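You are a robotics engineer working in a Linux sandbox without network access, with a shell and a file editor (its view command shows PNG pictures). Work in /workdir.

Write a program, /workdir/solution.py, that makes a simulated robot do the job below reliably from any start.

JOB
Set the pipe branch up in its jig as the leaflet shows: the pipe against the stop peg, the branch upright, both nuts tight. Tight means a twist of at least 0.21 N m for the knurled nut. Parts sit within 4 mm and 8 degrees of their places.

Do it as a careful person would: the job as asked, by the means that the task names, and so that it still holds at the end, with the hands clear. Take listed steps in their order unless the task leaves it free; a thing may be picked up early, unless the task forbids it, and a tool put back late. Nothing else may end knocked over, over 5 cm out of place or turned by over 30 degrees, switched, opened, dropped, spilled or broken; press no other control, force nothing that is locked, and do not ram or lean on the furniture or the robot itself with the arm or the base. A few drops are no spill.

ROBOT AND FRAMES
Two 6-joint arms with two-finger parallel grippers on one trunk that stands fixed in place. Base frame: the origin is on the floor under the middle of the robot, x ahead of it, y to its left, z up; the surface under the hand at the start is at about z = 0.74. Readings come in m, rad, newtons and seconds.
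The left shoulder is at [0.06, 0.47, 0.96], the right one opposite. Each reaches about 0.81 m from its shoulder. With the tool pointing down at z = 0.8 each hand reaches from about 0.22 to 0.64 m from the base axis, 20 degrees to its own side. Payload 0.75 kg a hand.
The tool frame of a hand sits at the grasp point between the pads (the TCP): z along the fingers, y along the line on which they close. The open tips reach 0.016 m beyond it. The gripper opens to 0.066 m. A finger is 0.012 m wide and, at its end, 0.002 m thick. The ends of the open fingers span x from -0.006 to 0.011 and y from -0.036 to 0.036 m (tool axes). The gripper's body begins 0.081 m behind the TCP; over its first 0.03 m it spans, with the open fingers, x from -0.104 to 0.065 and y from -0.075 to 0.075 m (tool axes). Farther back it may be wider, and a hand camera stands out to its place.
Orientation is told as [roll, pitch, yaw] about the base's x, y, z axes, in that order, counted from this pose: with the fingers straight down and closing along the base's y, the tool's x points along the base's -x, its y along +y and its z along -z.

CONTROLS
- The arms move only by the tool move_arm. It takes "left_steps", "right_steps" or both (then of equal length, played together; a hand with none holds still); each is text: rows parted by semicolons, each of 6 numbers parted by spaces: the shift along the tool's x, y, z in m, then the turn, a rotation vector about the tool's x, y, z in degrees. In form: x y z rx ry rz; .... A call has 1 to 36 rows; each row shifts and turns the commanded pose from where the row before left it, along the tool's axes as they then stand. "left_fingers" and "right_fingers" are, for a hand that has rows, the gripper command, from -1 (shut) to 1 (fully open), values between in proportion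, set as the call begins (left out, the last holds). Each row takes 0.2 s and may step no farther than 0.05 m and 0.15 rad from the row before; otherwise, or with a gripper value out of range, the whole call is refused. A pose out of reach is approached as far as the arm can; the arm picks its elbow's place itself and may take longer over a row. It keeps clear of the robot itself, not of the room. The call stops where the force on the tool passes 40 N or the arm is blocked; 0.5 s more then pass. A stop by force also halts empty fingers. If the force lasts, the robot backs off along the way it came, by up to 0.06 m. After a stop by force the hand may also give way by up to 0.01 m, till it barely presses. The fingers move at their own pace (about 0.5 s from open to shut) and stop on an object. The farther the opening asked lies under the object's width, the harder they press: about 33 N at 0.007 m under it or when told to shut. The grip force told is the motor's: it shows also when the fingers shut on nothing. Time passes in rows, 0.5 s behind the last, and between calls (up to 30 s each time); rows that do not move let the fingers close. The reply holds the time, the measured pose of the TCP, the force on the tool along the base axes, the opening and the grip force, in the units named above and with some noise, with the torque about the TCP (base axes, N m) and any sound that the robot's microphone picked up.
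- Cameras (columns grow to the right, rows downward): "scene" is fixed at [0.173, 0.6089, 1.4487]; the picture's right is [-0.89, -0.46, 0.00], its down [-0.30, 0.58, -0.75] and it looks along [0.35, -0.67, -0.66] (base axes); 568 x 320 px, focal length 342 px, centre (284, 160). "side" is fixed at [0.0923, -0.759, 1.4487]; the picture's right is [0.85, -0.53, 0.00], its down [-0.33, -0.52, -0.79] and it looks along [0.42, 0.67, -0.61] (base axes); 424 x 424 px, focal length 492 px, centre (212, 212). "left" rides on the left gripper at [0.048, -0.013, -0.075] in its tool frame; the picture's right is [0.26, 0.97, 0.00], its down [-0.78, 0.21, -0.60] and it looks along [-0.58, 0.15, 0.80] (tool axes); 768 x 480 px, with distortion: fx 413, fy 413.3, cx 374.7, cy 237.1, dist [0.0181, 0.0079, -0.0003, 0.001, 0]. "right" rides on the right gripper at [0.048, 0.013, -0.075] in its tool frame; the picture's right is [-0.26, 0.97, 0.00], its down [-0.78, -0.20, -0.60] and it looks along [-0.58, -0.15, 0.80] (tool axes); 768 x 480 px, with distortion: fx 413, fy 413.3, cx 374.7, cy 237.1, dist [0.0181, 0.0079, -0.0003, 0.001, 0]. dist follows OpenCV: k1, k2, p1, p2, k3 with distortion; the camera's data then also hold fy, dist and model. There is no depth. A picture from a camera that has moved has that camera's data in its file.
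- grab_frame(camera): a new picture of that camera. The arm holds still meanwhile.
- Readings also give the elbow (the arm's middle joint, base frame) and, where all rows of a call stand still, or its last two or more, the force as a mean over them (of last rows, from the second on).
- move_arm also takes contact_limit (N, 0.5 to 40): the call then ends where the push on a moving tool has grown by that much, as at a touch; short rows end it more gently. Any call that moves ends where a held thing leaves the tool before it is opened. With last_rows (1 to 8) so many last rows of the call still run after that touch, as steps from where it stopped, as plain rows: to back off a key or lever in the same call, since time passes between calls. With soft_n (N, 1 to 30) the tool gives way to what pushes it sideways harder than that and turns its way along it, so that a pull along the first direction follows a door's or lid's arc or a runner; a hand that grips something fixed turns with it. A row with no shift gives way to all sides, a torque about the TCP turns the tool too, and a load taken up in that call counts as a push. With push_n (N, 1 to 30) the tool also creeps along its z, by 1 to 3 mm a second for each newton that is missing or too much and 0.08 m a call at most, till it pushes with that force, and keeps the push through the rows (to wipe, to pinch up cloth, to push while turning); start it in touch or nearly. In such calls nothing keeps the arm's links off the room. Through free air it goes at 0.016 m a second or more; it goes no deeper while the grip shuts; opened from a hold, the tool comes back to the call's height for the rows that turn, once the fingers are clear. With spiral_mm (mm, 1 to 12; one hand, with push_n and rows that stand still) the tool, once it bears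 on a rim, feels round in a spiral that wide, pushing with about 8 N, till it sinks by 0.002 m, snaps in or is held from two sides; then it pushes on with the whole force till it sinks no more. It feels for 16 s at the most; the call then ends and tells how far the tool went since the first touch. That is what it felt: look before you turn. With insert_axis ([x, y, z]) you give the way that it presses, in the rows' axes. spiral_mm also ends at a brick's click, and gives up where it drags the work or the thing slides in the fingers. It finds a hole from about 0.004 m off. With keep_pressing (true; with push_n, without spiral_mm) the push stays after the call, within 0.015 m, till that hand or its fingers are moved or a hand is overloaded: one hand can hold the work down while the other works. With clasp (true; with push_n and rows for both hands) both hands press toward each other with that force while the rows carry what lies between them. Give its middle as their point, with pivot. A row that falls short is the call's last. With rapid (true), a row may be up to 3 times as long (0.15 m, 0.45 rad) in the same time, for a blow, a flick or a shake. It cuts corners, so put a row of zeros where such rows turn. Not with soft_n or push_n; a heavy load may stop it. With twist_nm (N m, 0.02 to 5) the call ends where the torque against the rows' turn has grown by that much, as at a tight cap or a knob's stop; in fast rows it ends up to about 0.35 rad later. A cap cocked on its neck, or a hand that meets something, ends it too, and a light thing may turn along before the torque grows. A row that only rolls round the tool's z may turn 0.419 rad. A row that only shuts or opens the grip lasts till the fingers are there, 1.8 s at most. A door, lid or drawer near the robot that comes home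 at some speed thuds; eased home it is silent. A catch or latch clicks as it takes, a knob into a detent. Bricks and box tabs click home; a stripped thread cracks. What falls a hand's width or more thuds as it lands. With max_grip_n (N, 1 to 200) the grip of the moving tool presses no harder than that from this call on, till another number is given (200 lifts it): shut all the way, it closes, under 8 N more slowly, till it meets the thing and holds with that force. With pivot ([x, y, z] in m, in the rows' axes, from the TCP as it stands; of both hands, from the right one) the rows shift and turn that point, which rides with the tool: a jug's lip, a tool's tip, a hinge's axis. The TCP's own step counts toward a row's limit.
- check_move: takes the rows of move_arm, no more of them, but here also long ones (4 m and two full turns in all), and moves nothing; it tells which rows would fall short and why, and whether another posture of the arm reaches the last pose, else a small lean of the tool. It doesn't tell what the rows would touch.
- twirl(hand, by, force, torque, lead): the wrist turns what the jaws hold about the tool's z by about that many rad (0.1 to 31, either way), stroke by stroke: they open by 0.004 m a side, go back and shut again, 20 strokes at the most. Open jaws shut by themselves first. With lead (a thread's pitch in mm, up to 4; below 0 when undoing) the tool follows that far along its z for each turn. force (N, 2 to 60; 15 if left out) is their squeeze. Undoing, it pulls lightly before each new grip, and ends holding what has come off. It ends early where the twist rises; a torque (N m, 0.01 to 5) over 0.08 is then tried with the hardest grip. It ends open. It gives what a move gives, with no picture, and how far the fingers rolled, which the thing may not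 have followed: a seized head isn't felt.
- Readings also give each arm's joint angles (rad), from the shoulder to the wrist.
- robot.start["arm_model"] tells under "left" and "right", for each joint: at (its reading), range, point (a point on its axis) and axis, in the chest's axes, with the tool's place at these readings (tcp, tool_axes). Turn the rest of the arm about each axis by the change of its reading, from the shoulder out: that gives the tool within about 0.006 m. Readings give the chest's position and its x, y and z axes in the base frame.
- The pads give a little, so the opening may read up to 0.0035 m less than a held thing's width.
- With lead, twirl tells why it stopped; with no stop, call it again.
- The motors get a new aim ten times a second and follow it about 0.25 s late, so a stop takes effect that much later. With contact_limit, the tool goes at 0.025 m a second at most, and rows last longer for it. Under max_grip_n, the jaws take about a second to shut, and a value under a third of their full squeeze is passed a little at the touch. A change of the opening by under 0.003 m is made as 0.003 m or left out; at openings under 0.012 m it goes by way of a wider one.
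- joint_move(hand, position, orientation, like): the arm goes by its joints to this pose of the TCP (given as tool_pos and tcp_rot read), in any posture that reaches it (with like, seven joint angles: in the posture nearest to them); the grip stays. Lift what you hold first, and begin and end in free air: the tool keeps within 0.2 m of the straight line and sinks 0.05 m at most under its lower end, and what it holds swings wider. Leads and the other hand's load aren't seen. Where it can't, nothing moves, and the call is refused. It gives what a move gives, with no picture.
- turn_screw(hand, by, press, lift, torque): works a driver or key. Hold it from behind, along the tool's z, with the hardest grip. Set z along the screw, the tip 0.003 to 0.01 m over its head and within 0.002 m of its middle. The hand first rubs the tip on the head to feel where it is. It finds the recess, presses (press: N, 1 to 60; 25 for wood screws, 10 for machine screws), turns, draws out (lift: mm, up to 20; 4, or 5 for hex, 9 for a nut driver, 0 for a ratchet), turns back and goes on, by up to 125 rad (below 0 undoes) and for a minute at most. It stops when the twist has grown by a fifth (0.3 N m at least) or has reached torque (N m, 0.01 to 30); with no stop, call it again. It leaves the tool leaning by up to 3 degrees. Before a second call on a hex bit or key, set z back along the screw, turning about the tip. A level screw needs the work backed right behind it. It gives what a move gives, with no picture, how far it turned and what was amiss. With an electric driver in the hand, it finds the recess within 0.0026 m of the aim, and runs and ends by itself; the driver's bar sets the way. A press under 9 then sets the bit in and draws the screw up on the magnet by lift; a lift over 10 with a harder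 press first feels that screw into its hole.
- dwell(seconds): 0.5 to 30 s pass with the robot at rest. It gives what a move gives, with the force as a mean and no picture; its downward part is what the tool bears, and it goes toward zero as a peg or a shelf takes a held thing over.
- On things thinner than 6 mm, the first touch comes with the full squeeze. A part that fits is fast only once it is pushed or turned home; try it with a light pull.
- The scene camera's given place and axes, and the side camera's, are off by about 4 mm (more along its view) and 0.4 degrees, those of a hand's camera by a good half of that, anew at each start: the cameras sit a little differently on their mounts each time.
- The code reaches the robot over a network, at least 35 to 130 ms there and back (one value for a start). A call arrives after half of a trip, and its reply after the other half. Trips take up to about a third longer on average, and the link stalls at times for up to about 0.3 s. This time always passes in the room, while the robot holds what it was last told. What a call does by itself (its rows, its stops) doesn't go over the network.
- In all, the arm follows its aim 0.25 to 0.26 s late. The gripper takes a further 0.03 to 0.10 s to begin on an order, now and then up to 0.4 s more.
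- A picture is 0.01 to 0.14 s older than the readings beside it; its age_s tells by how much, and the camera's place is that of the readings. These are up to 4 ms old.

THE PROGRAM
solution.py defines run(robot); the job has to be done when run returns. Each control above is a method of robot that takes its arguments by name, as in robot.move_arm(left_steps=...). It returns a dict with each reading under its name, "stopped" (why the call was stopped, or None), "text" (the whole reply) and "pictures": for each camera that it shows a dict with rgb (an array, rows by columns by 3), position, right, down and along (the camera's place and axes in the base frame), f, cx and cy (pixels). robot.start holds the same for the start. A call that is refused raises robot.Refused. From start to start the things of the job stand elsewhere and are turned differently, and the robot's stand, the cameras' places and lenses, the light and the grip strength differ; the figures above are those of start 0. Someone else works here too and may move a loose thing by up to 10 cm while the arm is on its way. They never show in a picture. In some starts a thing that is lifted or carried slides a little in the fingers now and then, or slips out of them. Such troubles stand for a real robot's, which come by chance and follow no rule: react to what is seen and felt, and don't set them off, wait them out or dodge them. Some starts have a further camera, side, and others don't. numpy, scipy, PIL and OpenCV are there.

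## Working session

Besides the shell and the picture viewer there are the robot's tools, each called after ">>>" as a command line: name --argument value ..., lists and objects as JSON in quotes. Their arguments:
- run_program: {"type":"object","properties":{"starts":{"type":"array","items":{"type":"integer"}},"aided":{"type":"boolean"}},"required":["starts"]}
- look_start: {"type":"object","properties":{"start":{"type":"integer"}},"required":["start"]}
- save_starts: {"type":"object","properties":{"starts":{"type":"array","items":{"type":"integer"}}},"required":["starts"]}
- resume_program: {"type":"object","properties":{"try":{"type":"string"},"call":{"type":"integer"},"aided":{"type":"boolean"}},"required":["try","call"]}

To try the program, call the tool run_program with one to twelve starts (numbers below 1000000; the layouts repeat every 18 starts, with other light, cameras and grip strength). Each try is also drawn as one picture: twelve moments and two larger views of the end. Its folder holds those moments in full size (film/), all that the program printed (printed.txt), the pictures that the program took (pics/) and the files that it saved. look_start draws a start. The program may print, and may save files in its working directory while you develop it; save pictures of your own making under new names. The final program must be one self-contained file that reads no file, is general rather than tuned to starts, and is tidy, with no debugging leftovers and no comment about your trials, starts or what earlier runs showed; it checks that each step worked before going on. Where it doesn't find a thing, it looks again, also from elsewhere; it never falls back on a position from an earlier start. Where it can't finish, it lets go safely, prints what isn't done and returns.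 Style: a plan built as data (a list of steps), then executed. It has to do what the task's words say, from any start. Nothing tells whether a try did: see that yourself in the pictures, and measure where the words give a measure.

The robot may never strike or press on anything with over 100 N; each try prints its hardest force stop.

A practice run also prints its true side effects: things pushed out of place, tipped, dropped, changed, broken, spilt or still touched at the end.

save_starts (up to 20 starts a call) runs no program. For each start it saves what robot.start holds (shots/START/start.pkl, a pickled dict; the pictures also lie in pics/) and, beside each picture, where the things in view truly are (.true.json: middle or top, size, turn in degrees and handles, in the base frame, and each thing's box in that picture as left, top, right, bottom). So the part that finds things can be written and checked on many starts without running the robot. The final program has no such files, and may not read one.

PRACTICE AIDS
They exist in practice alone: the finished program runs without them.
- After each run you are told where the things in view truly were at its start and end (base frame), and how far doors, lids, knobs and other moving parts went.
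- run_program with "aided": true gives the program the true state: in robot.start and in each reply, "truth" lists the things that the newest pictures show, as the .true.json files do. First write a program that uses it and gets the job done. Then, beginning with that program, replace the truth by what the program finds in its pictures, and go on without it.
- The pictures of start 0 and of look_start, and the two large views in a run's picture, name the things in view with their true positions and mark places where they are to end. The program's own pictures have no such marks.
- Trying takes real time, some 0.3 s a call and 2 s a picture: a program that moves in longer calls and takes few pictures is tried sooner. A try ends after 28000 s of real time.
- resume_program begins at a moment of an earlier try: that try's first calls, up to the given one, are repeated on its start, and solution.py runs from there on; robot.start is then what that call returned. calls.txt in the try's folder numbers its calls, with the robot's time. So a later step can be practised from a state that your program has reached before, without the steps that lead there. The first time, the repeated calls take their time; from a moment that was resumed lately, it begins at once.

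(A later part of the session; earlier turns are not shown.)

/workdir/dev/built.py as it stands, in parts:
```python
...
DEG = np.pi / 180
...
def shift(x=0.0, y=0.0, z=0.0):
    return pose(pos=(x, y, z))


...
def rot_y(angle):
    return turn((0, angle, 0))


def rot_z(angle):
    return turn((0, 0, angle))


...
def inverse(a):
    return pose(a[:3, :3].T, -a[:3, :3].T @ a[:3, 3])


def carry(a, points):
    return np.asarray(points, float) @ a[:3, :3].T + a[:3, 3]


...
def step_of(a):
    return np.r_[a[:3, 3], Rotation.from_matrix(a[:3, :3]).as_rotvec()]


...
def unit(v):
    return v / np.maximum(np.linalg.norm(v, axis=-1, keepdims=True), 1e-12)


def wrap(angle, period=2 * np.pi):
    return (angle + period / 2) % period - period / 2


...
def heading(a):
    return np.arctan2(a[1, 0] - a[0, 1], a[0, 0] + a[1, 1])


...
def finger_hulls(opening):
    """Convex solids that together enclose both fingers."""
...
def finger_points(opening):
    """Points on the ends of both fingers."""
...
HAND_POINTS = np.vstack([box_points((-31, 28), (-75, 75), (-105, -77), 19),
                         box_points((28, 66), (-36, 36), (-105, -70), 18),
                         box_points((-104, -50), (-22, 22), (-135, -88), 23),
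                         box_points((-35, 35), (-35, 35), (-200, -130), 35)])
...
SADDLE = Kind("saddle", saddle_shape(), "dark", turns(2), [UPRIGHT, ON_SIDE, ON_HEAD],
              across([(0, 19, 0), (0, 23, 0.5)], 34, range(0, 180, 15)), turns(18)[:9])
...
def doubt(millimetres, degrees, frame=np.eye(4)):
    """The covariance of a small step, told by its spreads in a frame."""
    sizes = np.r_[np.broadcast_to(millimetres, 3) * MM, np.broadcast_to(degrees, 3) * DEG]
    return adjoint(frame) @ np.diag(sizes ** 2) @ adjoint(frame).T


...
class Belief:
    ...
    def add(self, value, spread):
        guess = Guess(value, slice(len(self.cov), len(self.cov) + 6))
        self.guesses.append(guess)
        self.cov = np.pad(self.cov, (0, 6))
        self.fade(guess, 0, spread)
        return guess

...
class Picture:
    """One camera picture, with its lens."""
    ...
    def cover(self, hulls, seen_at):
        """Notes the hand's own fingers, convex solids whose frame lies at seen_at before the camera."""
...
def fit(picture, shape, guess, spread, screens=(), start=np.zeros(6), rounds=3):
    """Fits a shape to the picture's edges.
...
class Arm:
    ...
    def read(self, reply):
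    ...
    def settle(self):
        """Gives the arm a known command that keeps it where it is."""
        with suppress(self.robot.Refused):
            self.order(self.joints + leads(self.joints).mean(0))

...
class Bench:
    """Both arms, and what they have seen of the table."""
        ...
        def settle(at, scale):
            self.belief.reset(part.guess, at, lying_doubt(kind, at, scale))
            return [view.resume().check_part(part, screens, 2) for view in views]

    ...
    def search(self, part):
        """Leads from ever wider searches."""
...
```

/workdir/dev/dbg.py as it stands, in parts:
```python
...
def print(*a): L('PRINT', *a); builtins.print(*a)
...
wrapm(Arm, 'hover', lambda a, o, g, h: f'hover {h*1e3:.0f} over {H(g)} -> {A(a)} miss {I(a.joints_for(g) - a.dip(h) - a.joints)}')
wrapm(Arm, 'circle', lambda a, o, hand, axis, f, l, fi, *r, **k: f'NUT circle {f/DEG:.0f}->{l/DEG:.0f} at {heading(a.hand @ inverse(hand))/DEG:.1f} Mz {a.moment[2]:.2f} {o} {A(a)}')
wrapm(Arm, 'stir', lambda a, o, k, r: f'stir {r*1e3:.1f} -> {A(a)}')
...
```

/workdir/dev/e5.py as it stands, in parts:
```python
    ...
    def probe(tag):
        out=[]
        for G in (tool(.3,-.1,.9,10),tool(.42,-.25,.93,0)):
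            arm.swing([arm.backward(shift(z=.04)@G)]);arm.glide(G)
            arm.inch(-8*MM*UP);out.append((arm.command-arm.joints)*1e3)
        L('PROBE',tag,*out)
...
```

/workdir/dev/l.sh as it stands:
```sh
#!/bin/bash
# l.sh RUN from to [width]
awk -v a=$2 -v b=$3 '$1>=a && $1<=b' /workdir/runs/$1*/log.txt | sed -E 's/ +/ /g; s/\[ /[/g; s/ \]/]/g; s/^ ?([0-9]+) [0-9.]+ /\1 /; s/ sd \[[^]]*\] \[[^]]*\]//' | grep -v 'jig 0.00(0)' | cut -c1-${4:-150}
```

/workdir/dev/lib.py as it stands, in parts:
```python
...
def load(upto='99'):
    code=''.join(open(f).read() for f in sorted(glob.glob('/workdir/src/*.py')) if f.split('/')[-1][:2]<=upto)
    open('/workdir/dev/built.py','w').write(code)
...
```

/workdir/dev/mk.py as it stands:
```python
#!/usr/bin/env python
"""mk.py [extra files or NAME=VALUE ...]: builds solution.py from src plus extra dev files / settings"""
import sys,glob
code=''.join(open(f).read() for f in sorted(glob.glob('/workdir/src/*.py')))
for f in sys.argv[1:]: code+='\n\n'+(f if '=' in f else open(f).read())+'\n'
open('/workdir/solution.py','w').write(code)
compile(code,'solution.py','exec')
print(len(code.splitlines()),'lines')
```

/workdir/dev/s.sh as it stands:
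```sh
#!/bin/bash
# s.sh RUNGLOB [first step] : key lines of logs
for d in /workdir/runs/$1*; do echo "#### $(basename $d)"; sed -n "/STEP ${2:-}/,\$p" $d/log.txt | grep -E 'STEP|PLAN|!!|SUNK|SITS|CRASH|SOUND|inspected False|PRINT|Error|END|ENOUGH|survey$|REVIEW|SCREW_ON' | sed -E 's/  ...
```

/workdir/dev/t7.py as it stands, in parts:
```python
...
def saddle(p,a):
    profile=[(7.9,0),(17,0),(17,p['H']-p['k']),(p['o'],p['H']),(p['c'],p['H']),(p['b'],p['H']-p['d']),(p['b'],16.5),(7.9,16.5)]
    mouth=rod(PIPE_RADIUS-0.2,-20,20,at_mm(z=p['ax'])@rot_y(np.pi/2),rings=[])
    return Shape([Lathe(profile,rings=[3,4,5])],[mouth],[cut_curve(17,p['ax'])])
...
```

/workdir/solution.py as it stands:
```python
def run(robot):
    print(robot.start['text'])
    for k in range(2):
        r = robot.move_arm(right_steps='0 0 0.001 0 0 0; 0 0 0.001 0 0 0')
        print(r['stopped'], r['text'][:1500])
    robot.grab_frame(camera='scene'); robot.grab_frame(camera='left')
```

>>> resume_program --try "029_start28" --call 456 --aided true

```text
start 28: the program ran to its end; ended at 690 s after 4 calls; force stops 0; side effects: pj strap1 is still touched; picture: runs/031_start28/film.png
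truly, at the start (base frame, m): vee block middle [0.33, -0.11, 0.757], turned 53.0 degrees; clamp strap middle [0.669, -0.294, 0.745], turned -170.0 degrees; vee block middle [0.304, -0.32, 0.757], turned -170.0 degrees; clamp strap middle [0.57, -0.449, 0.745], turned -101.0 degrees; drilled pipe middle [0.58, -0.35, 0.767], turned -87.0 degrees; stop peg middle [0.582, 0.258, 0.771], turned -36.0 degrees; branch saddle middle [0.317, 0.269, 0.755], turned -109.0 degrees; short branch pipe middle [0.656, 0.162, 0.77], turned 156.0 degrees; pipe flange middle [0.479, 0.257, 0.749], turned 33.0 degrees; knurled nut middle [0.343, 0.065, 0.748], turned 130.0 degrees; knurled nut middle [0.519, 0.36, 0.748], turned 132.0 degrees
truly, at the end (base frame, m): vee block middle [0.521, -0.108, 0.773], turned 90.0 degrees; clamp strap middle [0.555, -0.07, 0.824], turned -90.0 degrees; vee block middle [0.521, 0.088, 0.773], turned -90.0 degrees; clamp strap middle [0.28, -0.012, 0.745], turned 90.0 degrees; drilled pipe middle [0.521, -0.012, 0.798], turned 90.0 degrees; stop peg middle [0.521, -0.14, 0.773], turned -64.0 degrees; branch saddle middle [0.521, -0.012, 0.827], turned 98.0 degrees; short branch pipe middle [0.656, 0.162, 0.77], turned 156.0 degrees; pipe flange middle [0.479, 0.257, 0.749], turned 33.0 degrees; knurled nut middle [0.343, 0.065, 0.748], turned 130.0 degrees; knurled nut middle [0.519, 0.36, 0.748], turned 132.0 degrees; square tube leg middle [0.515, 0.49, 0.795], turned -90.0 degrees
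time: 688.3
left_tool_pos: [0.2699, 0.4687, 1.1062]
left_tcp_rot: [-0.016, -0.07, 0.117]
left_force: [1.3, 0.2, -0.4]
left_moment: [0.0, 0.05, 0.02]
left_gripper_width: 0.066
left_finger_force: 0.1
left_joint angles: [0.0, -0.527, 0.0, 1.909, 0.007, 1.688, 0.117]
left_elbow: [-0.039, 0.4699, 1.249]
right_tool_pos: [0.2496, 0.0013, 0.7575]
right_tcp_rot: [-0.018, 0.19, -3.072]
right_force: [-0.6, -0.3, 3.9]
right_moment: [-0.09, 0.15, 0.0]
right_gripper_width: 0.0215
right_finger_force: 33.3
right_joint angles: [1.255, 0.764, 0.0, 1.456, -0.229, 0.845, -1.813]
right_elbow: [0.1379, -0.2321, 1.135]
right joints allow a turn about the tool's z of: [0.698, 0.0]
chest position: [0.0, -0.0001, 0.9598]
chest axes: [[1.0, 0.0, 0.0], [0.0, 1.0, 0.0], [0.0, 0.0, 1.0]]
None time: 689.2
left_tool_pos: [0.2699, 0.4687, 1.1062]
left_tcp_rot: [-0.016, -0.07, 0.117]
left_force: [0.4, 0.6, 0.3]
left_moment: [-0.04, -0.06, 0.02]
left_gripper_width: 0.066
left_finger_force: 0.0
left_joint angles: [0.0, -0.527, 0.0, 1.909, 0.007, 1.688, 0.117]
left_elbow: [-0.039, 0.4699, 1.249]
right_tool_pos: [0.2496, 0.0013, 0.7574]
right_tcp_rot: [-0.018, 0.19, -3.072]
right_force: [-0.2, -0.2, 3.9]
right_moment: [-0.1, 0.14, -0.03]
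right_gripper_width: 0.0215
right_finger_force: 33.1
right_joint angles: [1.255, 0.764, 0.0, 1.456, -0.229, 0.845, -1.813]
right_elbow: [0.1379, -0.2321, 1.135]
right joints allow a turn about the tool's z of: [0.698, 0.0]
chest position: [0.0, -0.0001, 0.9598]
chest axes: [[1.0, 0.0, 0.0], [0.0, 1.0, 0.0], [0.0, 0.0, 1.0]]
None time: 690.2
left_tool_pos: [0.2699, 0.4687, 1.1062]
left_tcp_rot: [-0.016, -0.07, 0.117]
left_force: [-0.1, 0.3, 0.2]
left_moment: [-0.02, 0.01, 0.0]
left_gripper_width: 0.066
left_finger_force: 0.1
left_joint angles: [0.0, -0.527, 0.0, 1.909, 0.007, 1.688, 0.117]
left_elbow: [-0.039, 0.4699, 1.249]
right_tool_pos: [0.2496, 0.0014, 0.7574]
right_tcp_rot: [-0.018, 0.19, -3.072]
right_force: [0.2, -0.4, 5.0]
right_moment: [-0.11, 0.18, -0.07]
right_gripper_width: 0.0215
right_finger_force: 33.0
right_joint angles: [1.255, 0.764, 0.0, 1.456, -0.229, 0.845, -1.813]
right_elbow: [0.1379, -0.2321, 1.135]
right joints allow a turn about the tool's z of: [0.698, 0.0]
chest position: [0.0, -0.0001, 0.9598]
chest axes: [[1.0, 0.0, 0.0], [0.0, 1.0, 0.0], [0.0, 0.0, 1.0]]
```

```bash
cd /workdir; cat > dev/e8.py <<'E'
import re, pickle
def run(robot):
    b = Bench(robot)
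    out = []
    arm = b.arms[0]
    arm.settle()
    first = True
    for y, z, tilt, spin in product((-0.25, -0.12, 0.0, 0.12), (0.755, 0.85), (0, 30), (-135, -90, -45, 0, 45, 90, 135)):
        bearing = np.arctan2(y + 0.47, 0.2)
        hands = [shift(x, y, z) @ rot_z(bearing) @ rot_y(-tilt * DEG) @ TOOL_DOWN @ rot_z(spin * DEG) for x in 0.34 - 0.006 * np.arange(35)]
        rows, aim = [], arm.aim
        for h in hands:
            s = step_of(inverse(aim) @ h); aim = h
            rows.append(' '.join('%.4f' % v for v in s / [1, 1, 1, DEG, DEG, DEG]))
        r = robot.check_move(right_steps='; '.join(rows))
        if first: print(r['text'][:1500]); first = False
        out.append((y, z, tilt, spin, np.array(hands), r['text']))
    pickle.dump(out, open('probe.pkl', 'wb'))
E
python dev/mk.py dev/e8.py
```

```text
2151 lines
```

>>> run_program --starts '[28]' --aided true

```text
start 28: the program ran to its end; ended at 10 s after 113 calls; force stops 0; side effects: none; picture: runs/032_start28/film.png
truly, at the start (base frame, m): vee block middle [0.33, -0.11, 0.757], turned 53.0 degrees; clamp strap middle [0.669, -0.294, 0.745], turned -170.0 degrees; vee block middle [0.304, -0.32, 0.757], turned -170.0 degrees; clamp strap middle [0.57, -0.449, 0.745], turned -101.0 degrees; drilled pipe middle [0.58, -0.35, 0.767], turned -87.0 degrees; stop peg middle [0.582, 0.258, 0.771], turned -36.0 degrees; branch saddle middle [0.317, 0.269, 0.755], turned -109.0 degrees; short branch pipe middle [0.656, 0.162, 0.77], turned 156.0 degrees; pipe flange middle [0.479, 0.257, 0.749], turned 33.0 degrees; knurled nut middle [0.343, 0.065, 0.748], turned 130.0 degrees; knurled nut middle [0.519, 0.36, 0.748], turned 132.0 degrees
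truly, at the end (base frame, m): vee block middle [0.33, -0.11, 0.757], turned 53.0 degrees; clamp strap middle [0.669, -0.294, 0.745], turned -170.0 degrees; vee block middle [0.304, -0.32, 0.757], turned -170.0 degrees; clamp strap middle [0.57, -0.449, 0.745], turned -101.0 degrees; drilled pipe middle [0.58, -0.35, 0.767], turned -87.0 degrees; stop peg middle [0.582, 0.258, 0.771], turned -36.0 degrees; branch saddle middle [0.317, 0.269, 0.755], turned -109.0 degrees; short branch pipe middle [0.656, 0.162, 0.77], turned 156.0 degrees; pipe flange middle [0.479, 0.257, 0.749], turned 33.0 degrees; knurled nut middle [0.343, 0.065, 0.748], turned 130.0 degrees; knurled nut middle [0.519, 0.36, 0.748], turned 132.0 degrees
right hand would fall short: row 1, 2, 3, 4, 5, 6, 7, 8, 9, 10, 11, 12, 13, 14, 15, 16, 17, 18, 19, 20, 21, 22, 23, 24, 25, 26, 27, 28, 29, 30, 31, 32, 33, 34, 35 (row 1: joint 6 at its end (1 is at the shoulder); short by 0.074 m and 0.75 rad; no clear posture reaches the last pose from here)
```

```bash
cd /workdir/dev; cat > t15.py <<'E'
from lib import *
import re,collections
out=pickle.load(open('/workdir/runs/032_start28/probe.pkl','rb'))
why=collections.Counter()
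T={}
for y,z,tilt,spin,hands,text in out:
    m=re.search(r'row ([\d, ]+) \(row (\d+): ([^;]*);',text)
    if not m: print(text[:200]); continue
    k=int(m.group(2))-1; why[m.group(3)]+=1
    h=hands[k]
    pts=carry(h,np.vstack([HAND_POINTS,finger_points(0.066)]))
    T.setdefault((y,z,tilt),[]).append('%4d:%s%3.0f/%3.0f/%3.0f'%(spin,m.group(3)[0],h[0,3]*1e3,pts[:,0].min()*1e3,np.hypot(pts[:,0],pts[:,1]).min()*1e3) if k else '%4d: -'%spin+' '*10)
print(why)
for k,v in T.items(): print('%5.2f %.3f %2d'%k,' '.join(v))
print([t for *_,t in out if 'body' in t][3][-300:])
E
python t15.py
```

```text
Counter({"the arm would meet the robot's body": 78, 'joint 6 at its end (1 is at the shoulder)': 14, 'the arm would meet the other arm': 14, "the arm can't take that pose from this posture": 6})
-0.25 0.755  0 -135: -            -90:t232/140/236  -45:t250/174/267    0:t238/164/269   45:t232/164/267   90:t232/159/274  135:t250/174/281
-0.25 0.755 30 -135:t322/177/323  -90: -            -45: -              0: -             45: -             90:t262/148/296  135:t274/165/299
-0.25 0.850  0 -135: -            -90:t196/104/212  -45:t208/132/233    0:t202/128/243   45:t184/116/233   90:t202/129/252  135:t208/132/251
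-0.25 0.850 30 -135:j316/171/320  -90:t208/ 73/229  -45:t214/105/240    0:t202/ 88/250   45:t178/ 74/239   90:t208/ 94/261  135:t214/105/261
-0.12 0.755  0 -135: -            -90:t226/125/152  -45:t250/169/202    0:t244/165/196   45:t238/165/194   90:t226/151/190  135:t250/170/204
-0.12 0.755 30 -135:t310/174/244  -90:j334/201/246  -45:j292/188/225    0: -             45: -             90:t244/145/205  135:t268/164/220
-0.12 0.850  0 -135: -            -90:t190/ 89/121  -45:t208/127/161    0:t208/129/165   45:t190/117/153   90:t196/121/164  135:t208/128/169
-0.12 0.850 30 -135: -            -90:t202/ 69/134  -45:t208/104/151    0:t202/ 99/161   45:t172/ 74/139   90:t208/109/174  135:t208/104/169
 0.00 0.755  0 -135: -            -90:t220/116/117  -45:t250/169/169    0:t244/164/164   45:t232/157/158   90:t226/151/151  135:t250/170/170
 0.00 0.755 30 -135: -            -90:t292/162/167  -45:t268/168/174    0:t262/163/168   45:t250/156/160   90:t244/151/159  135:t262/163/170
 0.00 0.850  0 -135: -            -90:t190/ 86/ 88  -45:t208/127/127    0:t208/128/128   45:t196/121/122   90:t196/121/121  135:t208/128/128
 0.00 0.850 30 -135: -            -90:t196/ 66/ 76  -45:t208/108/116    0:t208/109/116   45:t166/ 72/ 81   90:t202/109/120  135:t208/109/119
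 0.12 0.755  0 -135: -            -90: -            -45: -              0: -             45: -             90: -            135: -          
 0.12 0.755 30 -135: -            -90:t292/166/180  -45:t262/166/179    0:t262/166/181   45:t250/159/176   90:t244/155/167  135:t262/167/180
 0.12 0.850  0 -135: -            -90: -            -45: -              0: -             45: -             90: -            135: -          
 0.12 0.850 30 -135: -            -90:t196/ 70/100  -45:t208/112/131    0:t208/112/133   45:t166/ 75/ 96   90:t202/113/127  135:t208/113/131
right hand would fall short: row 19, 20, 21, 22, 23, 24, 25, 26, 27, 28, 29, 30, 31, 32, 33, 34, 35 (row 19: the arm would meet the robot's body; short by 0.009 m and 0.0 rad; no clear posture reaches the last pose from here)
```

View /workdir/runs/031_start28/film.png

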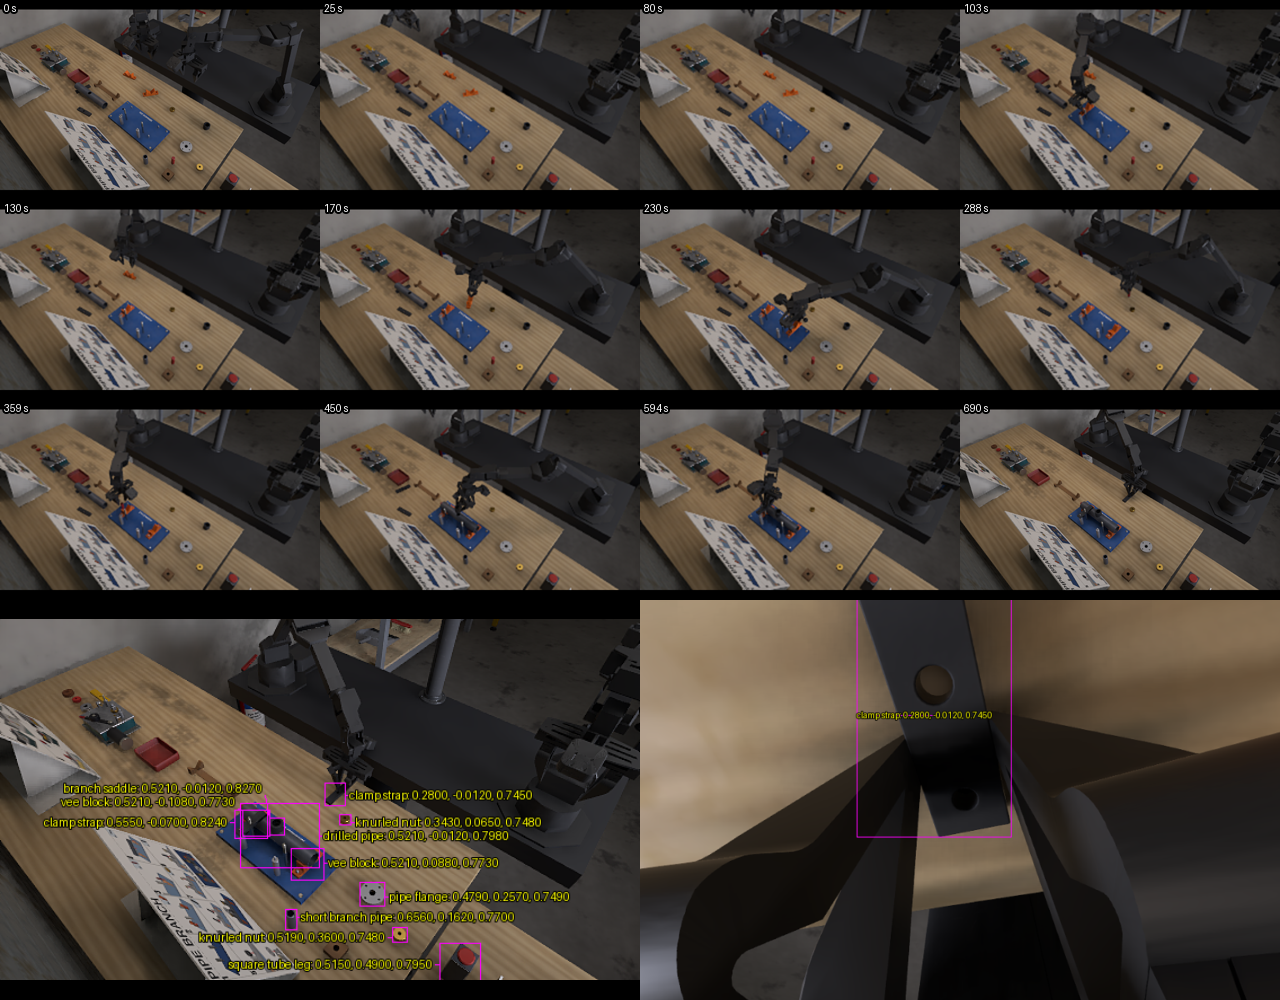

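```bash
cd /workdir; python - <<'E'
import re,glob
for d in sorted(glob.glob('runs/02[89]*')):
    try: t=open(d+'/log.txt').read()
    except: continue
    if 'STEP 4' not in t: continue
    t=t[t.index('STEP 4'):]; t=t[:t.index('STEP 5')] if 'STEP 5' in t else t
    out=[]
    for l in t.splitlines():
        m=re.search(r'(inspected|load|SITS) (\w+) .* h(-?[\d.]+) l.*truth branch saddle.*yaw (-?[\d.]+)',l)
        if m:
            e=(float(m[3])-float(m[4])+90)%180-90
            out.append('%s%+.0f'%(m[1][0],e)+(' [true %+.0f]'%((float(m[4]))%180-90) if m[1]=='SITS' else ''))
    print(d[5:],' '.join(out))
E
dev/s.sh 029_start30 7 | head -20; dev/l.sh 029_start32 604 608 150 | grep -v '\] jig' | sed -E 's/ step \[[^]]*\] \[[^]]*\]//' | tail -12
```

```text
028_start0 i+3 l+1 l+4 l+3 l+3 l+3 i+2 i-83 i-1 l-2 l-2 l-1 l-1 S-1 [true +1]
028_start15 i-3 l-4 l-4 l-3 l-4 l-4 i-3 l-2 l-2 l-1 l-1 l-1 i-1 l-3 l-2 l-2 l-2 l-3 i-2 l+0 l+0 l+0 l+0 l+0 i-2 l-3 l-3 l-3 l-3 l-3 i-2 l+0 l+0 l+0 l+0 l+0 i-2 l-1 l+0 l+0 l-0 l+1 i-2 l-0 l+0 l+0 l+0 l-0 i-2 l-0 l+0 l-0 l-0 l-0 i-1 l-2 l-2
028_start2 i-5 l+1 l+0 l+1 l+0 l+0 i+1 l-2 l-2 l-1 l-2 S-2 [true +2]
028_start4 i-5 l-4 l-4 l-4 l-4 S-4 [true +4]
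028_start7 i+4 l+5 l+5 l+5 l+4 l+5 i+2 l-2 l-2 l-2 l-1 l-1 i-1 l-0 l-1 l-1 l-1 S-1 [true +1]
028_start8 i-4 l-2 l-2 l-2 l-2 S-2 [true +2]
029_start19 i-4 l+0 l+0 l+0 l-0 S-0 [true +0]
029_start21 i+4 l+4 l+3 l+3 l+3 S+3 [true -3]
029_start22 i-4 l-4 l-4 l-4 l-4 S-4 [true +4]
029_start23 i+5 l+4 l+4 l+5 l+4 S+4 [true -4]
029_start24 i-1 l+2 l+2 l+2 i+2 l+3 l+4 l+3 l+2 S+2 [true -2]
029_start27 i-6 l+1 l+1 l+2 l+2 S+2 [true -2]
029_start28 i-7 l-6 l-7 l-7 l-7 S-4 [true +8]
029_start30 i-3 l+1 l+1 l+1 l+1 S+12 [true -1] i+4 l+3 l+3 l+3 l+3 S+3 [true -3]
029_start31 i+0 l-2 l-2 l-2 l-2 S-14 [true +2] i-9 l-4 l-4 l-3 l-3 S-3 [true +3]
029_start32 i-2 l-2 l-3 l-3 l-3 S+6 [true +3] i-14 l-8 l-7 l-6 l-6 S-6 [true +6]
029_start33 i-3 l-2 l-2 l-2 l-2 S-2 [true +2]
#### 029_start30
643 STEP 7 right nut
647 PLAN right final5 c3.2 w30 [-109.3 172.2 12.6] tilt38 roll0 > [36.1 -60. 101.6] tilt38 roll0
677 SUNK [0.1 -0.4 -1. ] Fz 8.8
910 SITS True [36.1 -60.2 89. ] h0.0 l0.1 T[36. -60. 97.] yaw 75.0 tilt 0
910 STEP 8 left nut
915 PLAN left final5 c1.0 w30 [-89.4 278.5 12.8] tilt22 roll-0 > [36.1 60. 101.6] tilt22 roll0
945 SUNK [-0.7 -0.2 -0.6] Fz 11.3
1032 SITS True [36.1 60. 89.1] h0.0 l0.2 T[36. 60. 97.] yaw 140.0 tilt 0
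1032 STEP 9 branch pipe
1036 PLAN left final c0.6 w21 [55.7 212.8 39.8] tilt22 roll-0 > [0.2 -1.9 127.3] tilt22 roll0
1073 SUNK [1.4 -1.6 0.4] Fz 6.6
1084 SITS True [-1.8 -1. 88.4] h-15.4 l1.2 T[0. -3. 117.] yaw -39.0 tilt 0
1084 STEP 10 flange
1088 PLAN left final c1.0 w58 [-4.1 327.2 13.1] tilt22 roll0 > [-0.8 -1.4 148.3] tilt22 roll0
1129 SUNK [0.8 -1.8 0.6] Fz 6.9
1140 SITS True [-0.8 -2. 135.6] h89.0 l0.2 T[-1. -2. 144.] yaw 89.0 tilt 0
1144 REVIEW [] 0.7/0.5 0.5/0.6 1.3/0.2 2.4/0.2 2.9/1.2 0.3/0.7 0.9/1.6 0.2/0.7 0.5/0.7 2.2/1.1 1.6/1.0
1146 PRINT The pipe branch is set up in its jig.
1146 END
607 go right [-222.7 291.2 78.4] tilt48 roll0 -> [-222.7 292.2 80.5] tilt48 roll-0 lag [-0.2 4.3 12.4] F [-2. -6.7 1.2] w 65.6 q [67.7 63.3 41.4 41.3 
608 [606] strap 0.29(195) -> [-233.8 443.2 10.9] h-0.6 l90.0
608 [608] strap 0.23(191) -> [-233.8 443.2 10.9] h-0.6 l90.0
608 [606] strap 0.21(184) -> [-233.8 443.2 10.9] h-0.6 l90.0
608 [608] strap 0.19(186) -> [-233.8 443.2 10.9] h-0.6 l90.0
608 [606] strap 0.48(92) -> [-210.5 470.2 11.2] h87.1 l90.2
608 [608] strap 0.47(93) -> [-210.5 470.3 11.2] h87.2 l90.3
608 [606] strap 0.50(94) -> [-210.5 470.4 11.2] h-92.8 l90.4
608 [608] strap 0.49(95) -> [-210.4 470.5 11.2] h-92.8 l90.4
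608 inspected True [-210.4 470.5 11.2] h-92.8 l90.4 | truth square tube leg [-6. 500. 55.] err [-199.5 -29.7 -43.9] yaw -90.0 tilt 0
608 PLAN none
608 SWIVEL
```

```bash
cd /workdir; cat dev/ov.py | head -40; dev/l.sh 029_start28 283 325 150 | grep -E '\] saddle' | awk '{print $2}' | uniq | tr '\n' ' '; python dev/ov.py 029_start28 286 288 292 299 301 303 -z
```

```text
"""ov.py RUN n1 n2 ... : overlays of fits on pictures -> v/a.png ; option -z zooms on the last fit"""
import sys,pickle,glob,cv2,numpy as np
a=sys.argv[1:];z='-z' in a;raw='-r' in a;a=[x for x in a if x[0]!='-']
d=glob.glob(f'/workdir/runs/{a[0]}*')[0];M=pickle.load(open(d+'/marks.pkl','rb'))
ims=[]
G=[int(l.split()[0]) for l in open(d+'/calls.txt') if 'grab_frame' in l]
F=sorted([f for f in glob.glob(d+'/pics/*.png') if '/000_' not in f],key=lambda f:int(f.split('/')[-1].split('_')[0]))
FILE=dict(zip(G[::-1],F[::-1]))
for n in map(int,a[1:]):
    im=cv2.imread(FILE[n]);last={}
    for m in M:
        if m[0]==n: last[m[2]]=m
    x0=y0=0;s=1.0;w,h=768,480
    if z and last:
        ms=[m for m in last.values() if len(m[5])]
        c=(ms[-1][5].min(0)+ms[-1][5].max(0))/2 if ms else np.array([384,240]);s=2.0;w,h=384,240
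        x0=int(np.clip(c[0]-w/2,0,768-w));y0=int(np.clip(c[1]-h/2,0,480-h))
    im=cv2.resize(im[y0:y0+h,x0:x0+w],None,fx=s,fy=s,interpolation=cv2.INTER_CUBIC)
    im=(255*(im/255.)**.65).astype(np.uint8)
    for k,m in enumerate(last.values()):
        col=[(0,255,255),(0,255,0),(255,0,255),(255,255,0)][k%4]
        if not raw:
            for u,v in m[5]: cv2.circle(im,(int(((u-x0+.5)*s-.5)*16),int(((v-y0+.5)*s-.5)*16)),12,col,-1,cv2.LINE_AA,4)
        cv2.putText(im,f'{m[2]} {m[3]:.2f}({m[4]})',(60,16+16*k),0,.5,col,1)
    cv2.putText(im,str(n),(3,16),0,.55,(255,255,255),1);ims.append(im)
c=1 if len(ims)==1 else 2 if len(ims)<=6 else 3
while len(ims)%c: ims.append(ims[0]*0)
o=np.vstack([np.hstack(ims[i:i+c]) for i in range(0,len(ims),c)])
if c==3: o=cv2.resize(o,None,fx=2/3,fy=2/3,interpolation=cv2.INTER_AREA)
cv2.imwrite('/workdir/v/a.png',o)
[286] [288] [286] [288] [290] [292] [298] [300] [302] [325] Traceback (most recent call last):
  File "/workdir/dev/ov.py", line 10, in <module>
    im=cv2.imread(FILE[n]);last={}
                  ~~~~^^^
KeyError: 299
```

```bash
cd /workdir; python dev/ov.py 029_start28 286 288 292 298 300 302 -z
```

```text
(no output)
```

View /workdir/v/a.png

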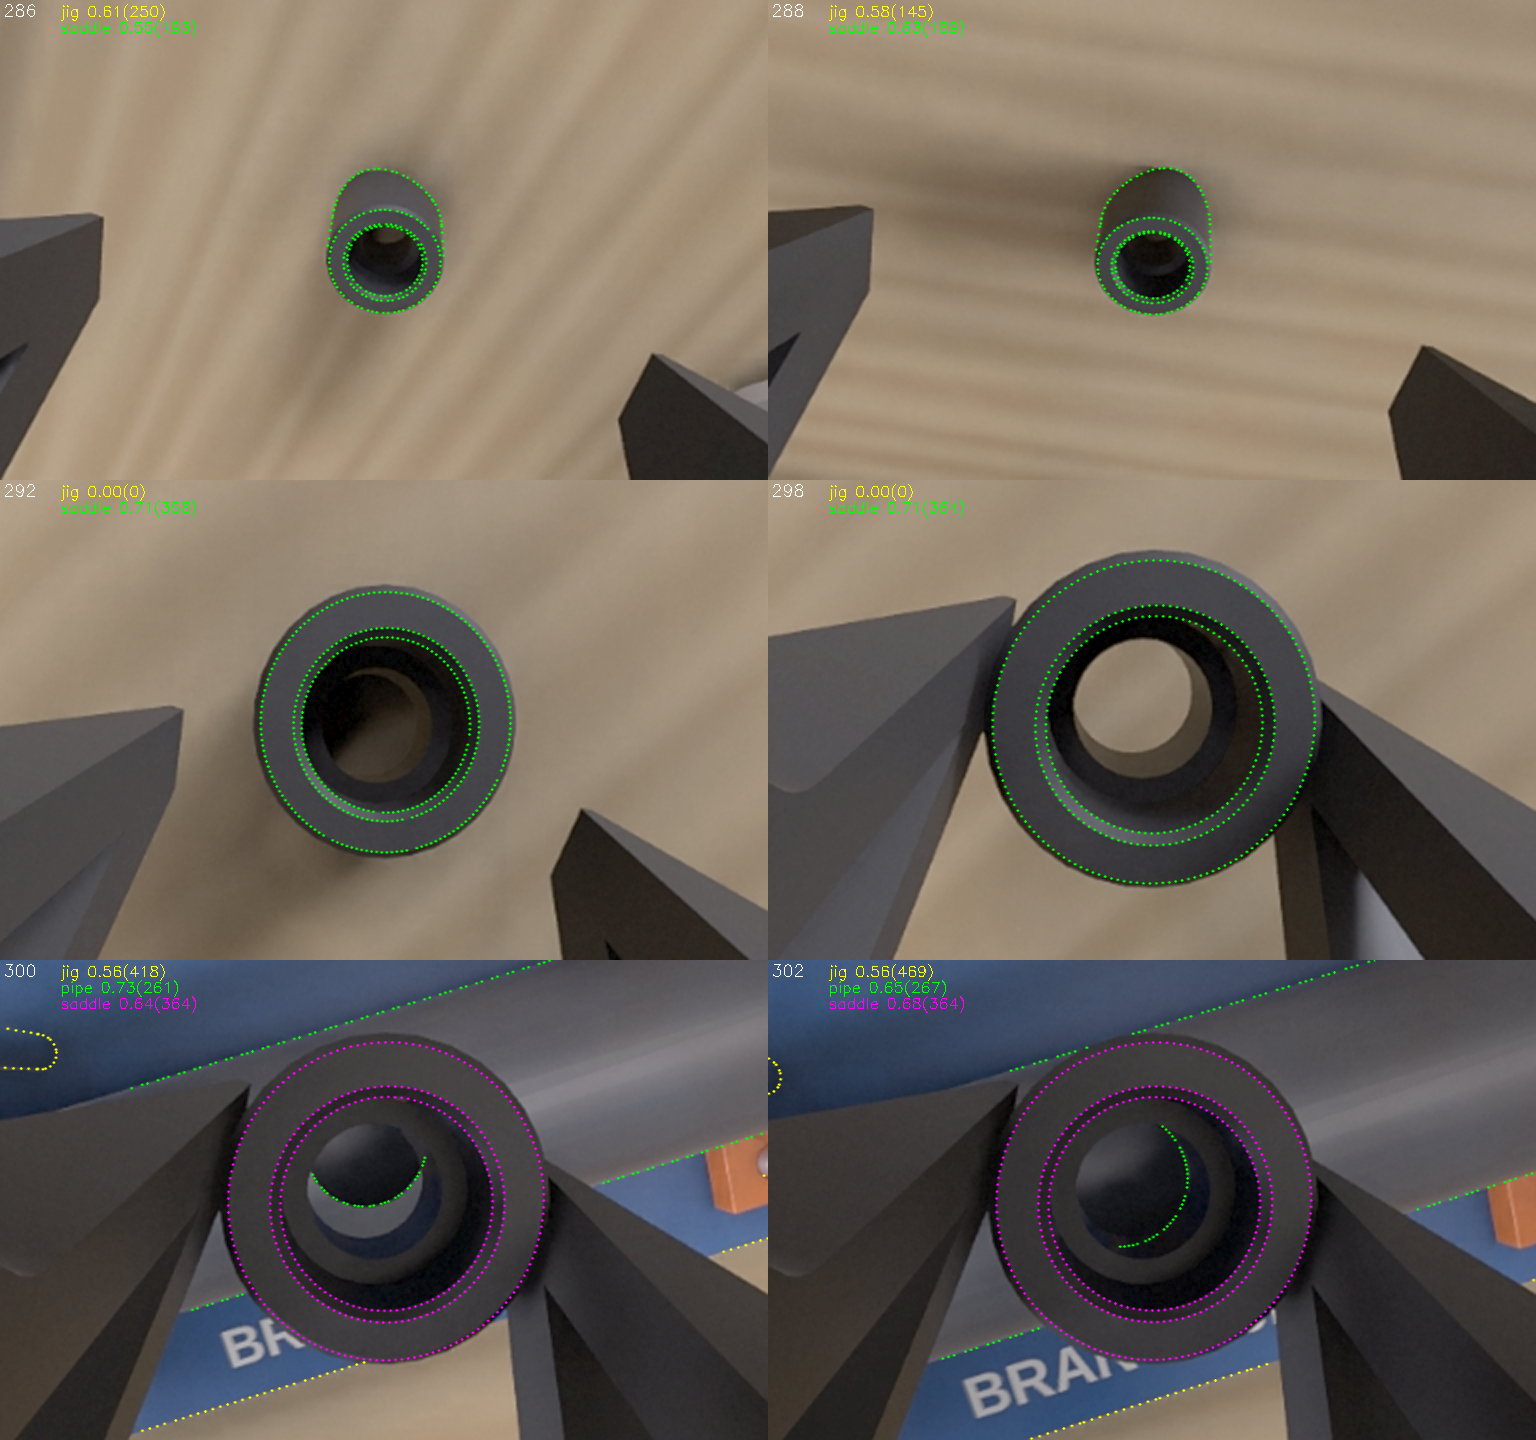

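```bash
cd /workdir/dev; cat t9.py | head -40; cat > logged.py <<'E'
"""pictures of a run with the camera poses that the program believed"""
from lib import *
import re
class Run:
    def __init__(s,d):
        s.d=d;s.M=pickle.load(open(d+'/marks.pkl','rb'));s.log=open(d+'/log.txt').read()
        G=[int(l.split()[0]) for l in open(d+'/calls.txt') if 'grab_frame' in l]
        F=sorted([f for f in glob.glob(d+'/pics/*.png') if '/000_' not in f],key=lambda f:int(f.split('/')[-1].split('_')[0]))
        s.FILE=dict(zip(G[::-1],F[::-1]))
    def pic(s,n):
        m=[m for m in s.M if m[0]==n][-1]
        data=json.load(open(s.FILE[n][:-4]+'.json'));data['rgb']=cv2.imread(s.FILE[n])[...,::-1].copy()
        p=Picture(data);p.cover(finger_hulls(m[8]),inverse(m[9]));return p,m[7]
    def marks(s,label,lo=0,hi=1e9): return [m for m in s.M if m[2]==label and lo<=m[0]<=hi]
E
cat > t16.py <<'E'
from logged import *
C=[]
for d in sorted(glob.glob('/workdir/runs/02[789]*')):
    if not os.path.exists(d+'/marks.pkl'): continue
    r=Run(d);seen=set()
    for l in r.log.splitlines():
        m=re.search(r'^ *(\d+) .*inspected True.*truth branch saddle \[ *(\S+) +(\S+) +(\S+?) *\].*yaw (-?[\d.]+)',l)
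        if m and float(m[4])<20 and m[5] not in seen:
            seen.add(m[5]);n=int(m[1]);ms=r.marks('saddle',n-3,n)
            at=ms[-1][7]@ms[-1][6]
            C.append((os.path.basename(d),at,float(m[5]),[r.pic(k) for k in sorted({x[0] for x in ms})]))
pickle.dump([(a,b,c,[(dict(rgb=p.rgb,f=p.focal[0],fy=p.focal[1],cx=p.centre[0],cy=p.centre[1],dist=p.dist,right=[1,0,0],down=[0,1,0],along=[0,0,1],position=[0,0,0]),cam) for p,cam in v]) for a,b,c,v in C],open('/tmp/saddles.pkl','wb'))
for name,at,yaw,views in C:
    true=shift(*at[:2,3])@rot_z(yaw*DEG);out=[]
    for p,cam in views:
        f=fit(p,SADDLE.shape,inverse(cam)@true,doubt([1.5,1.5,1],[.3,.3,15]))
        cov=np.linalg.inv(f.info+np.linalg.inv(doubt([1.5,1.5,1],[.3,.3,15])))
        eye=carry(inverse(true),cam[:3,3])
        out.append('%+5.1f sd %.1f az %3.0f el %2.0f'%(f.step[5]/DEG,np.sqrt(cov[5,5])/DEG,np.arctan2(eye[1],eye[0])/DEG%180,np.arccos(unit(eye)[2])/DEG))
    print(name,'%+5.1f'%(wrap(heading(at)-yaw*DEG,np.pi)/DEG),' | '.join(out))
E
export OMP_NUM_THREADS=1; python t16.py
```

```text
from shapefit import *
import re
def nut(p,a): return Shape([Lathe([(p['b'],0),(p['c'],0),(p['c'],p['h']),(p['r'],p['h']),(p['r'],p['H']-p['k']),(p['t'],p['H']),(p['b'],p['H'])],rings=[0,1,2,3,5,6])],roughness=.3)
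def peg(p,a): return Shape([Lathe([(0,0),(p['e'],0),(p['s'],p['k']),(p['s'],p['h']),(p['r'],p['h']),(p['r'],p['H']-p['k2']),(p['e2'],p['H']),(0,p['H'])],rings=[1,2,4,6])])
def strap(p,a): return Shape([brick(-p['L'],p['L2'],-p['w'],p['w'],p['z'],p['h'])],[rod(p['r1'],p['z'],p['h'],at_mm(p['x1'])),rod(p['r2'],p['z'],p['h'],at_mm(p['x2']))])
def flange(p,a):
    profile=[(p['b'],0),(p['c'],0),(p['c'],p['h']),(p['R'],p['h']),(p['R'],p['H']),(p['i'],p['H']),(p['i'],12),(p['b'],12)]
    return Shape([Lathe(profile)],[rod(p['r'],p['h'],p['H'],rot_z(a*DEG)@at_mm(p['x'])) for a in(45,135,225,315)])
K={'nut':(nut,dict(b=4.15,c=7.6,h=6.1,r=14.8,k=.8,t=13.9,H=16),'b h r t H',-1.41),
 'stop peg':(peg,dict(e=4.2,s=5.8,k=1.6,h=14,r=8,k2=.9,e2=7.1,H=62),'s h r e2 H',.55),
 'strap':(strap,dict(w=11,h=9.8,z=0,r1=4.55,x1=2.5,r2=3.5,x2=34.5,L=45.5,L2=45.5),'w h z r1 x1 r2 x2 L L2',.8),
 'flange':(flange,dict(b=10.9,c=16,h=8,R=29,H=18,i=7.8,r=2.75,x=22.4),'h R H i r x',.53)}
for name in sys.argv[2:]:
    b,par,free,bias=K[name]
    ms=[]
    for d in sorted(glob.glob('/workdir/runs/'+sys.argv[1]+'*')):
        ns={int(l.split()[0]) for l in open(d+'/log.txt') if 'load True' in l}
        ms+=[x for x in runmarks(d.split('/')[-1],name) if x[1][0] in ns and x[1][3]>.4 and x[1][4]>100 and np.linalg.norm(x[1][6][:3,3])<.16]
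    ms=ms[::1+len(ms)//30]
    sh=b(par,None)
    obs=[dict(pic=markpic(m,f),group=i,guess=shift(*-bias*MM*unit(carry(m[6],sh.middle)))@m[6]) for i,(r,m,f) in enumerate(ms)]
    print(name,len(obs),'old',np.percentile([m[3] for r,m,f in ms],[0,10,50,90]))
    shapefit(b,par,free.split(),obs,cov(.02,.3),iters=8)
027_start0  +1.8  -2.0 sd 5.1 az  81 el 28 |  +2.2 sd 4.9 az 150 el 29
027_start0  +1.7  -1.8 sd 5.0 az  80 el 28 |  +3.2 sd 4.8 az 149 el 29
027_start13  +1.0  -1.0 sd 4.9 az  32 el 28 |  +1.5 sd 5.1 az 104 el 27
027_start2  -3.3  -4.1 sd 4.9 az  30 el 27 |  +1.8 sd 5.1 az 101 el 27
027_start2  -3.3  -3.0 sd 4.8 az  30 el 27 |  +1.5 sd 5.0 az 100 el 28
027_start2  +1.5  -3.0 sd 4.9 az  35 el 27 |  +3.3 sd 5.0 az 105 el 28
027_start2  +1.9  -2.0 sd 4.9 az  36 el 28 |  +3.5 sd 5.1 az 106 el 27
027_start2  -0.6  -4.4 sd 4.9 az  38 el 28 |  +2.6 sd 5.1 az 108 el 28
027_start8  -3.5  +3.8 sd 4.8 az 145 el 28 |  -2.7 sd 4.8 az  35 el 28
028_start0  +3.5  -1.1 sd 5.1 az  80 el 28 |  +4.0 sd 4.8 az 150 el 28
028_start0  +0.2  -0.6 sd 5.1 az  81 el 28 |  +6.5 sd 4.9 az 154 el 28
028_start15  -3.1  -0.8 sd 4.5 az 176 el 28 |  -2.7 sd 5.0 az  66 el 28
028_start15  -3.4  -2.9 sd 4.5 az 175 el 28 |  -1.9 sd 5.0 az  65 el 28
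028_start15  -1.4  +0.7 sd 4.4 az 177 el 28 |  -2.2 sd 5.0 az  67 el 28
028_start15  -2.4  -1.1 sd 4.6 az 178 el 28 |  -2.0 sd 5.1 az  68 el 28
028_start15  -2.1  -0.8 sd 4.5 az 179 el 28 |  -1.9 sd 5.1 az  69 el 28
028_start15  -2.4  -1.6 sd 4.6 az   1 el 28 |  -1.8 sd 5.1 az  71 el 28
028_start15  -1.7  -0.9 sd 4.5 az   3 el 28 |  -1.1 sd 5.0 az  73 el 28
028_start15  -1.2  -3.0 sd 4.7 az   4 el 27 |  -1.2 sd 5.1 az  74 el 28
028_start2  -3.2  -3.7 sd 4.8 az  30 el 28 |  +2.5 sd 5.2 az 100 el 27
028_start2  +1.1  -1.5 sd 4.9 az  37 el 28 |  +2.6 sd 5.0 az 107 el 28
028_start4  -3.1  -2.2 sd 5.0 az  60 el 28 |  +2.9 sd 5.0 az 129 el 28
028_start7  +2.8  +1.9 sd 4.4 az 139 el 31 |  -2.4 sd 4.2 az  30 el 31
028_start7  -1.5  +1.9 sd 4.8 az 148 el 28 |  -2.2 sd 4.1 az  26 el 32
028_start8  -3.8  +2.6 sd 4.8 az 143 el 28 |  -2.8 sd 4.8 az  35 el 28
029_start19  -2.6  -1.9 sd 5.0 az  56 el 28 |  +4.7 sd 5.0 az 126 el 28
029_start21  +3.0  +0.2 sd 3.4 az   8 el 34 |  -0.6 sd 4.0 az  79 el 35
029_start22  -2.2  -2.0 sd 5.1 az  60 el 28 |  +3.7 sd 5.0 az 131 el 28
029_start23  +4.4  +0.2 sd 4.5 az   5 el 28 |  +0.6 sd 6.8 az  89 el 20
029_start24  -0.3  +1.1 sd 4.4 az 108 el 31 |  +1.2 sd 3.6 az 177 el 34
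029_start24  +1.9  +0.1 sd 5.0 az 117 el 28 |  +2.5 sd 5.0 az 137 el 28
029_start27  -5.7  +4.0 sd 5.0 az 138 el 28 |  -2.6 sd 4.8 az  28 el 28
029_start28  -4.9  -2.8 sd 5.7 az  42 el 24 |  +3.0 sd 5.0 az 111 el 28
029_start30  -2.4  +2.0 sd 4.4 az 124 el 31 |  -1.2 sd 3.4 az   5 el 35
029_start31  +0.9  -2.2 sd 4.8 az  33 el 28 |  +2.0 sd 5.0 az 104 el 28
029_start32  -1.9  +0.4 sd 4.5 az  10 el 28 |  -0.7 sd 4.9 az  81 el 28
029_start33  -3.0  -1.3 sd 4.5 az 176 el 28 |  -2.2 sd 5.0 az  66 el 27
```

```bash
cd /workdir; dev/l.sh 029_start30 677 910 200 | grep -E 'NUT circle|\] nut|crept' | sed -E 's/NUT circle//; s/ tilt.*F/ F/; s/\[[0-9]+\] nut.*-> \[[^ ]* [^ ]* ([^]]*)\].*truth knurled nut (\[[^]]*\]).*yaw/SEE \1 \2/; s/stopped in row [0-9]+ \(right hand\): the torque[^[]*/TQ /; s/ w [0-9.]+//' | awk 'NR<26 || (NR>100 && NR<126) ' | cut -c1-120; dev/l.sh 029_start30 677 910 200 | grep -c 'NUT circle'; dev/l.sh 029_start30 677 910 200 | grep -c 'inch'
```

```text
678 SEE 96.8 [36. -60. 105.] 90.0 tilt 0
679  0->0 at 0.3 Mz -0.02 None [34.9 -59. 106.5] F [1.9 1.3 1.3]
680 SEE 96.7 [36. -60. 105.] 90.0 tilt 0
680 crept 1.6 -3.2
681  0->-75 at -74.8 Mz 0.09 None [36.6 -60.3 106.] F [-1.9 -5.9 0.7]
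682  -75->0 at -0.4 Mz 0.01 None [36.5 -61. 112.3] F [4.8 3.9 -1.6]
689 crept 1.5 2.5
690  0->-75 at -74.7 Mz 0.12 None [37.8 -60.3 112.4] F [-4.3 -8.2 2.9]
691  -75->0 at -0.1 Mz 0.01 None [36.5 -60.1 111.4] F [3.2 2.6 -0.8]
691 crept 0.4 2.4
692  0->-75 at -74.7 Mz 0.09 None [37.2 -60.1 111.4] F [-4.6 -6.4 3.6]
693  -75->0 at -0.3 Mz 0.02 None [36.3 -59.9 112.3] F [3.6 2.9 -0.7]
700 crept 0.3 -0.8
701  0->-75 at -74.7 Mz 0.11 None [36.2 -59. 107.7] F [-1.3 -5.1 -0.3]
702  -75->0 at -0.4 Mz 0.06 None [37.3 -60.1 112.1] F [3.7 4.7 -1.1]
703 SEE 95.6 [36. -60. 104.] 150.0 tilt 0
712 crept 0.5 -1.8
713  0->-75 at -74.9 Mz 0.12 None [37.3 -60. 108.] F [-3.1 -6.5 0.6]
714  -75->0 at -0.1 Mz 0.02 None [36. -60.2 111.] F [1.9 1.6 -1.7]
724 crept 2.0 1.4
725  0->-75 at -74.6 Mz 0.15 None [38. -60.6 110.7] F [-2.1 -7.6 2.6]
726  -75->0 at -0.3 Mz -0.01 None [36.7 -60.6 110.1] F [2.9 3.9 -1.5]
726 crept 0.9 2.3
727  0->-75 at -74.9 Mz 0.10 None [37.4 -60.1 110.4] F [-3.5 -6.9 1.7]
728  -75->0 at -0.2 Mz 0.04 None [37.1 -60.3 111.6] F [3.8 2.5 -0.8]
901 SEE 89.1 [36. -60. 97.] 79.0 tilt 0
902 crept 0.4 2.2
904  0->-34 at -17.4 Mz 0.09 TQ [37.5 -59.7 104.1] tilt38 roll-1 lag [3.6 3.5 19.
905  -17->0 at -0.3 Mz -0.02 None [36.4 -59.6 105.7] F [2.6 2. -2.5]
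906 SEE 89.1 [36. -60. 97.] 75.0 tilt 0
910 SEE 89. [36. -60. 97.] 75.0 tilt 0
63
153
```

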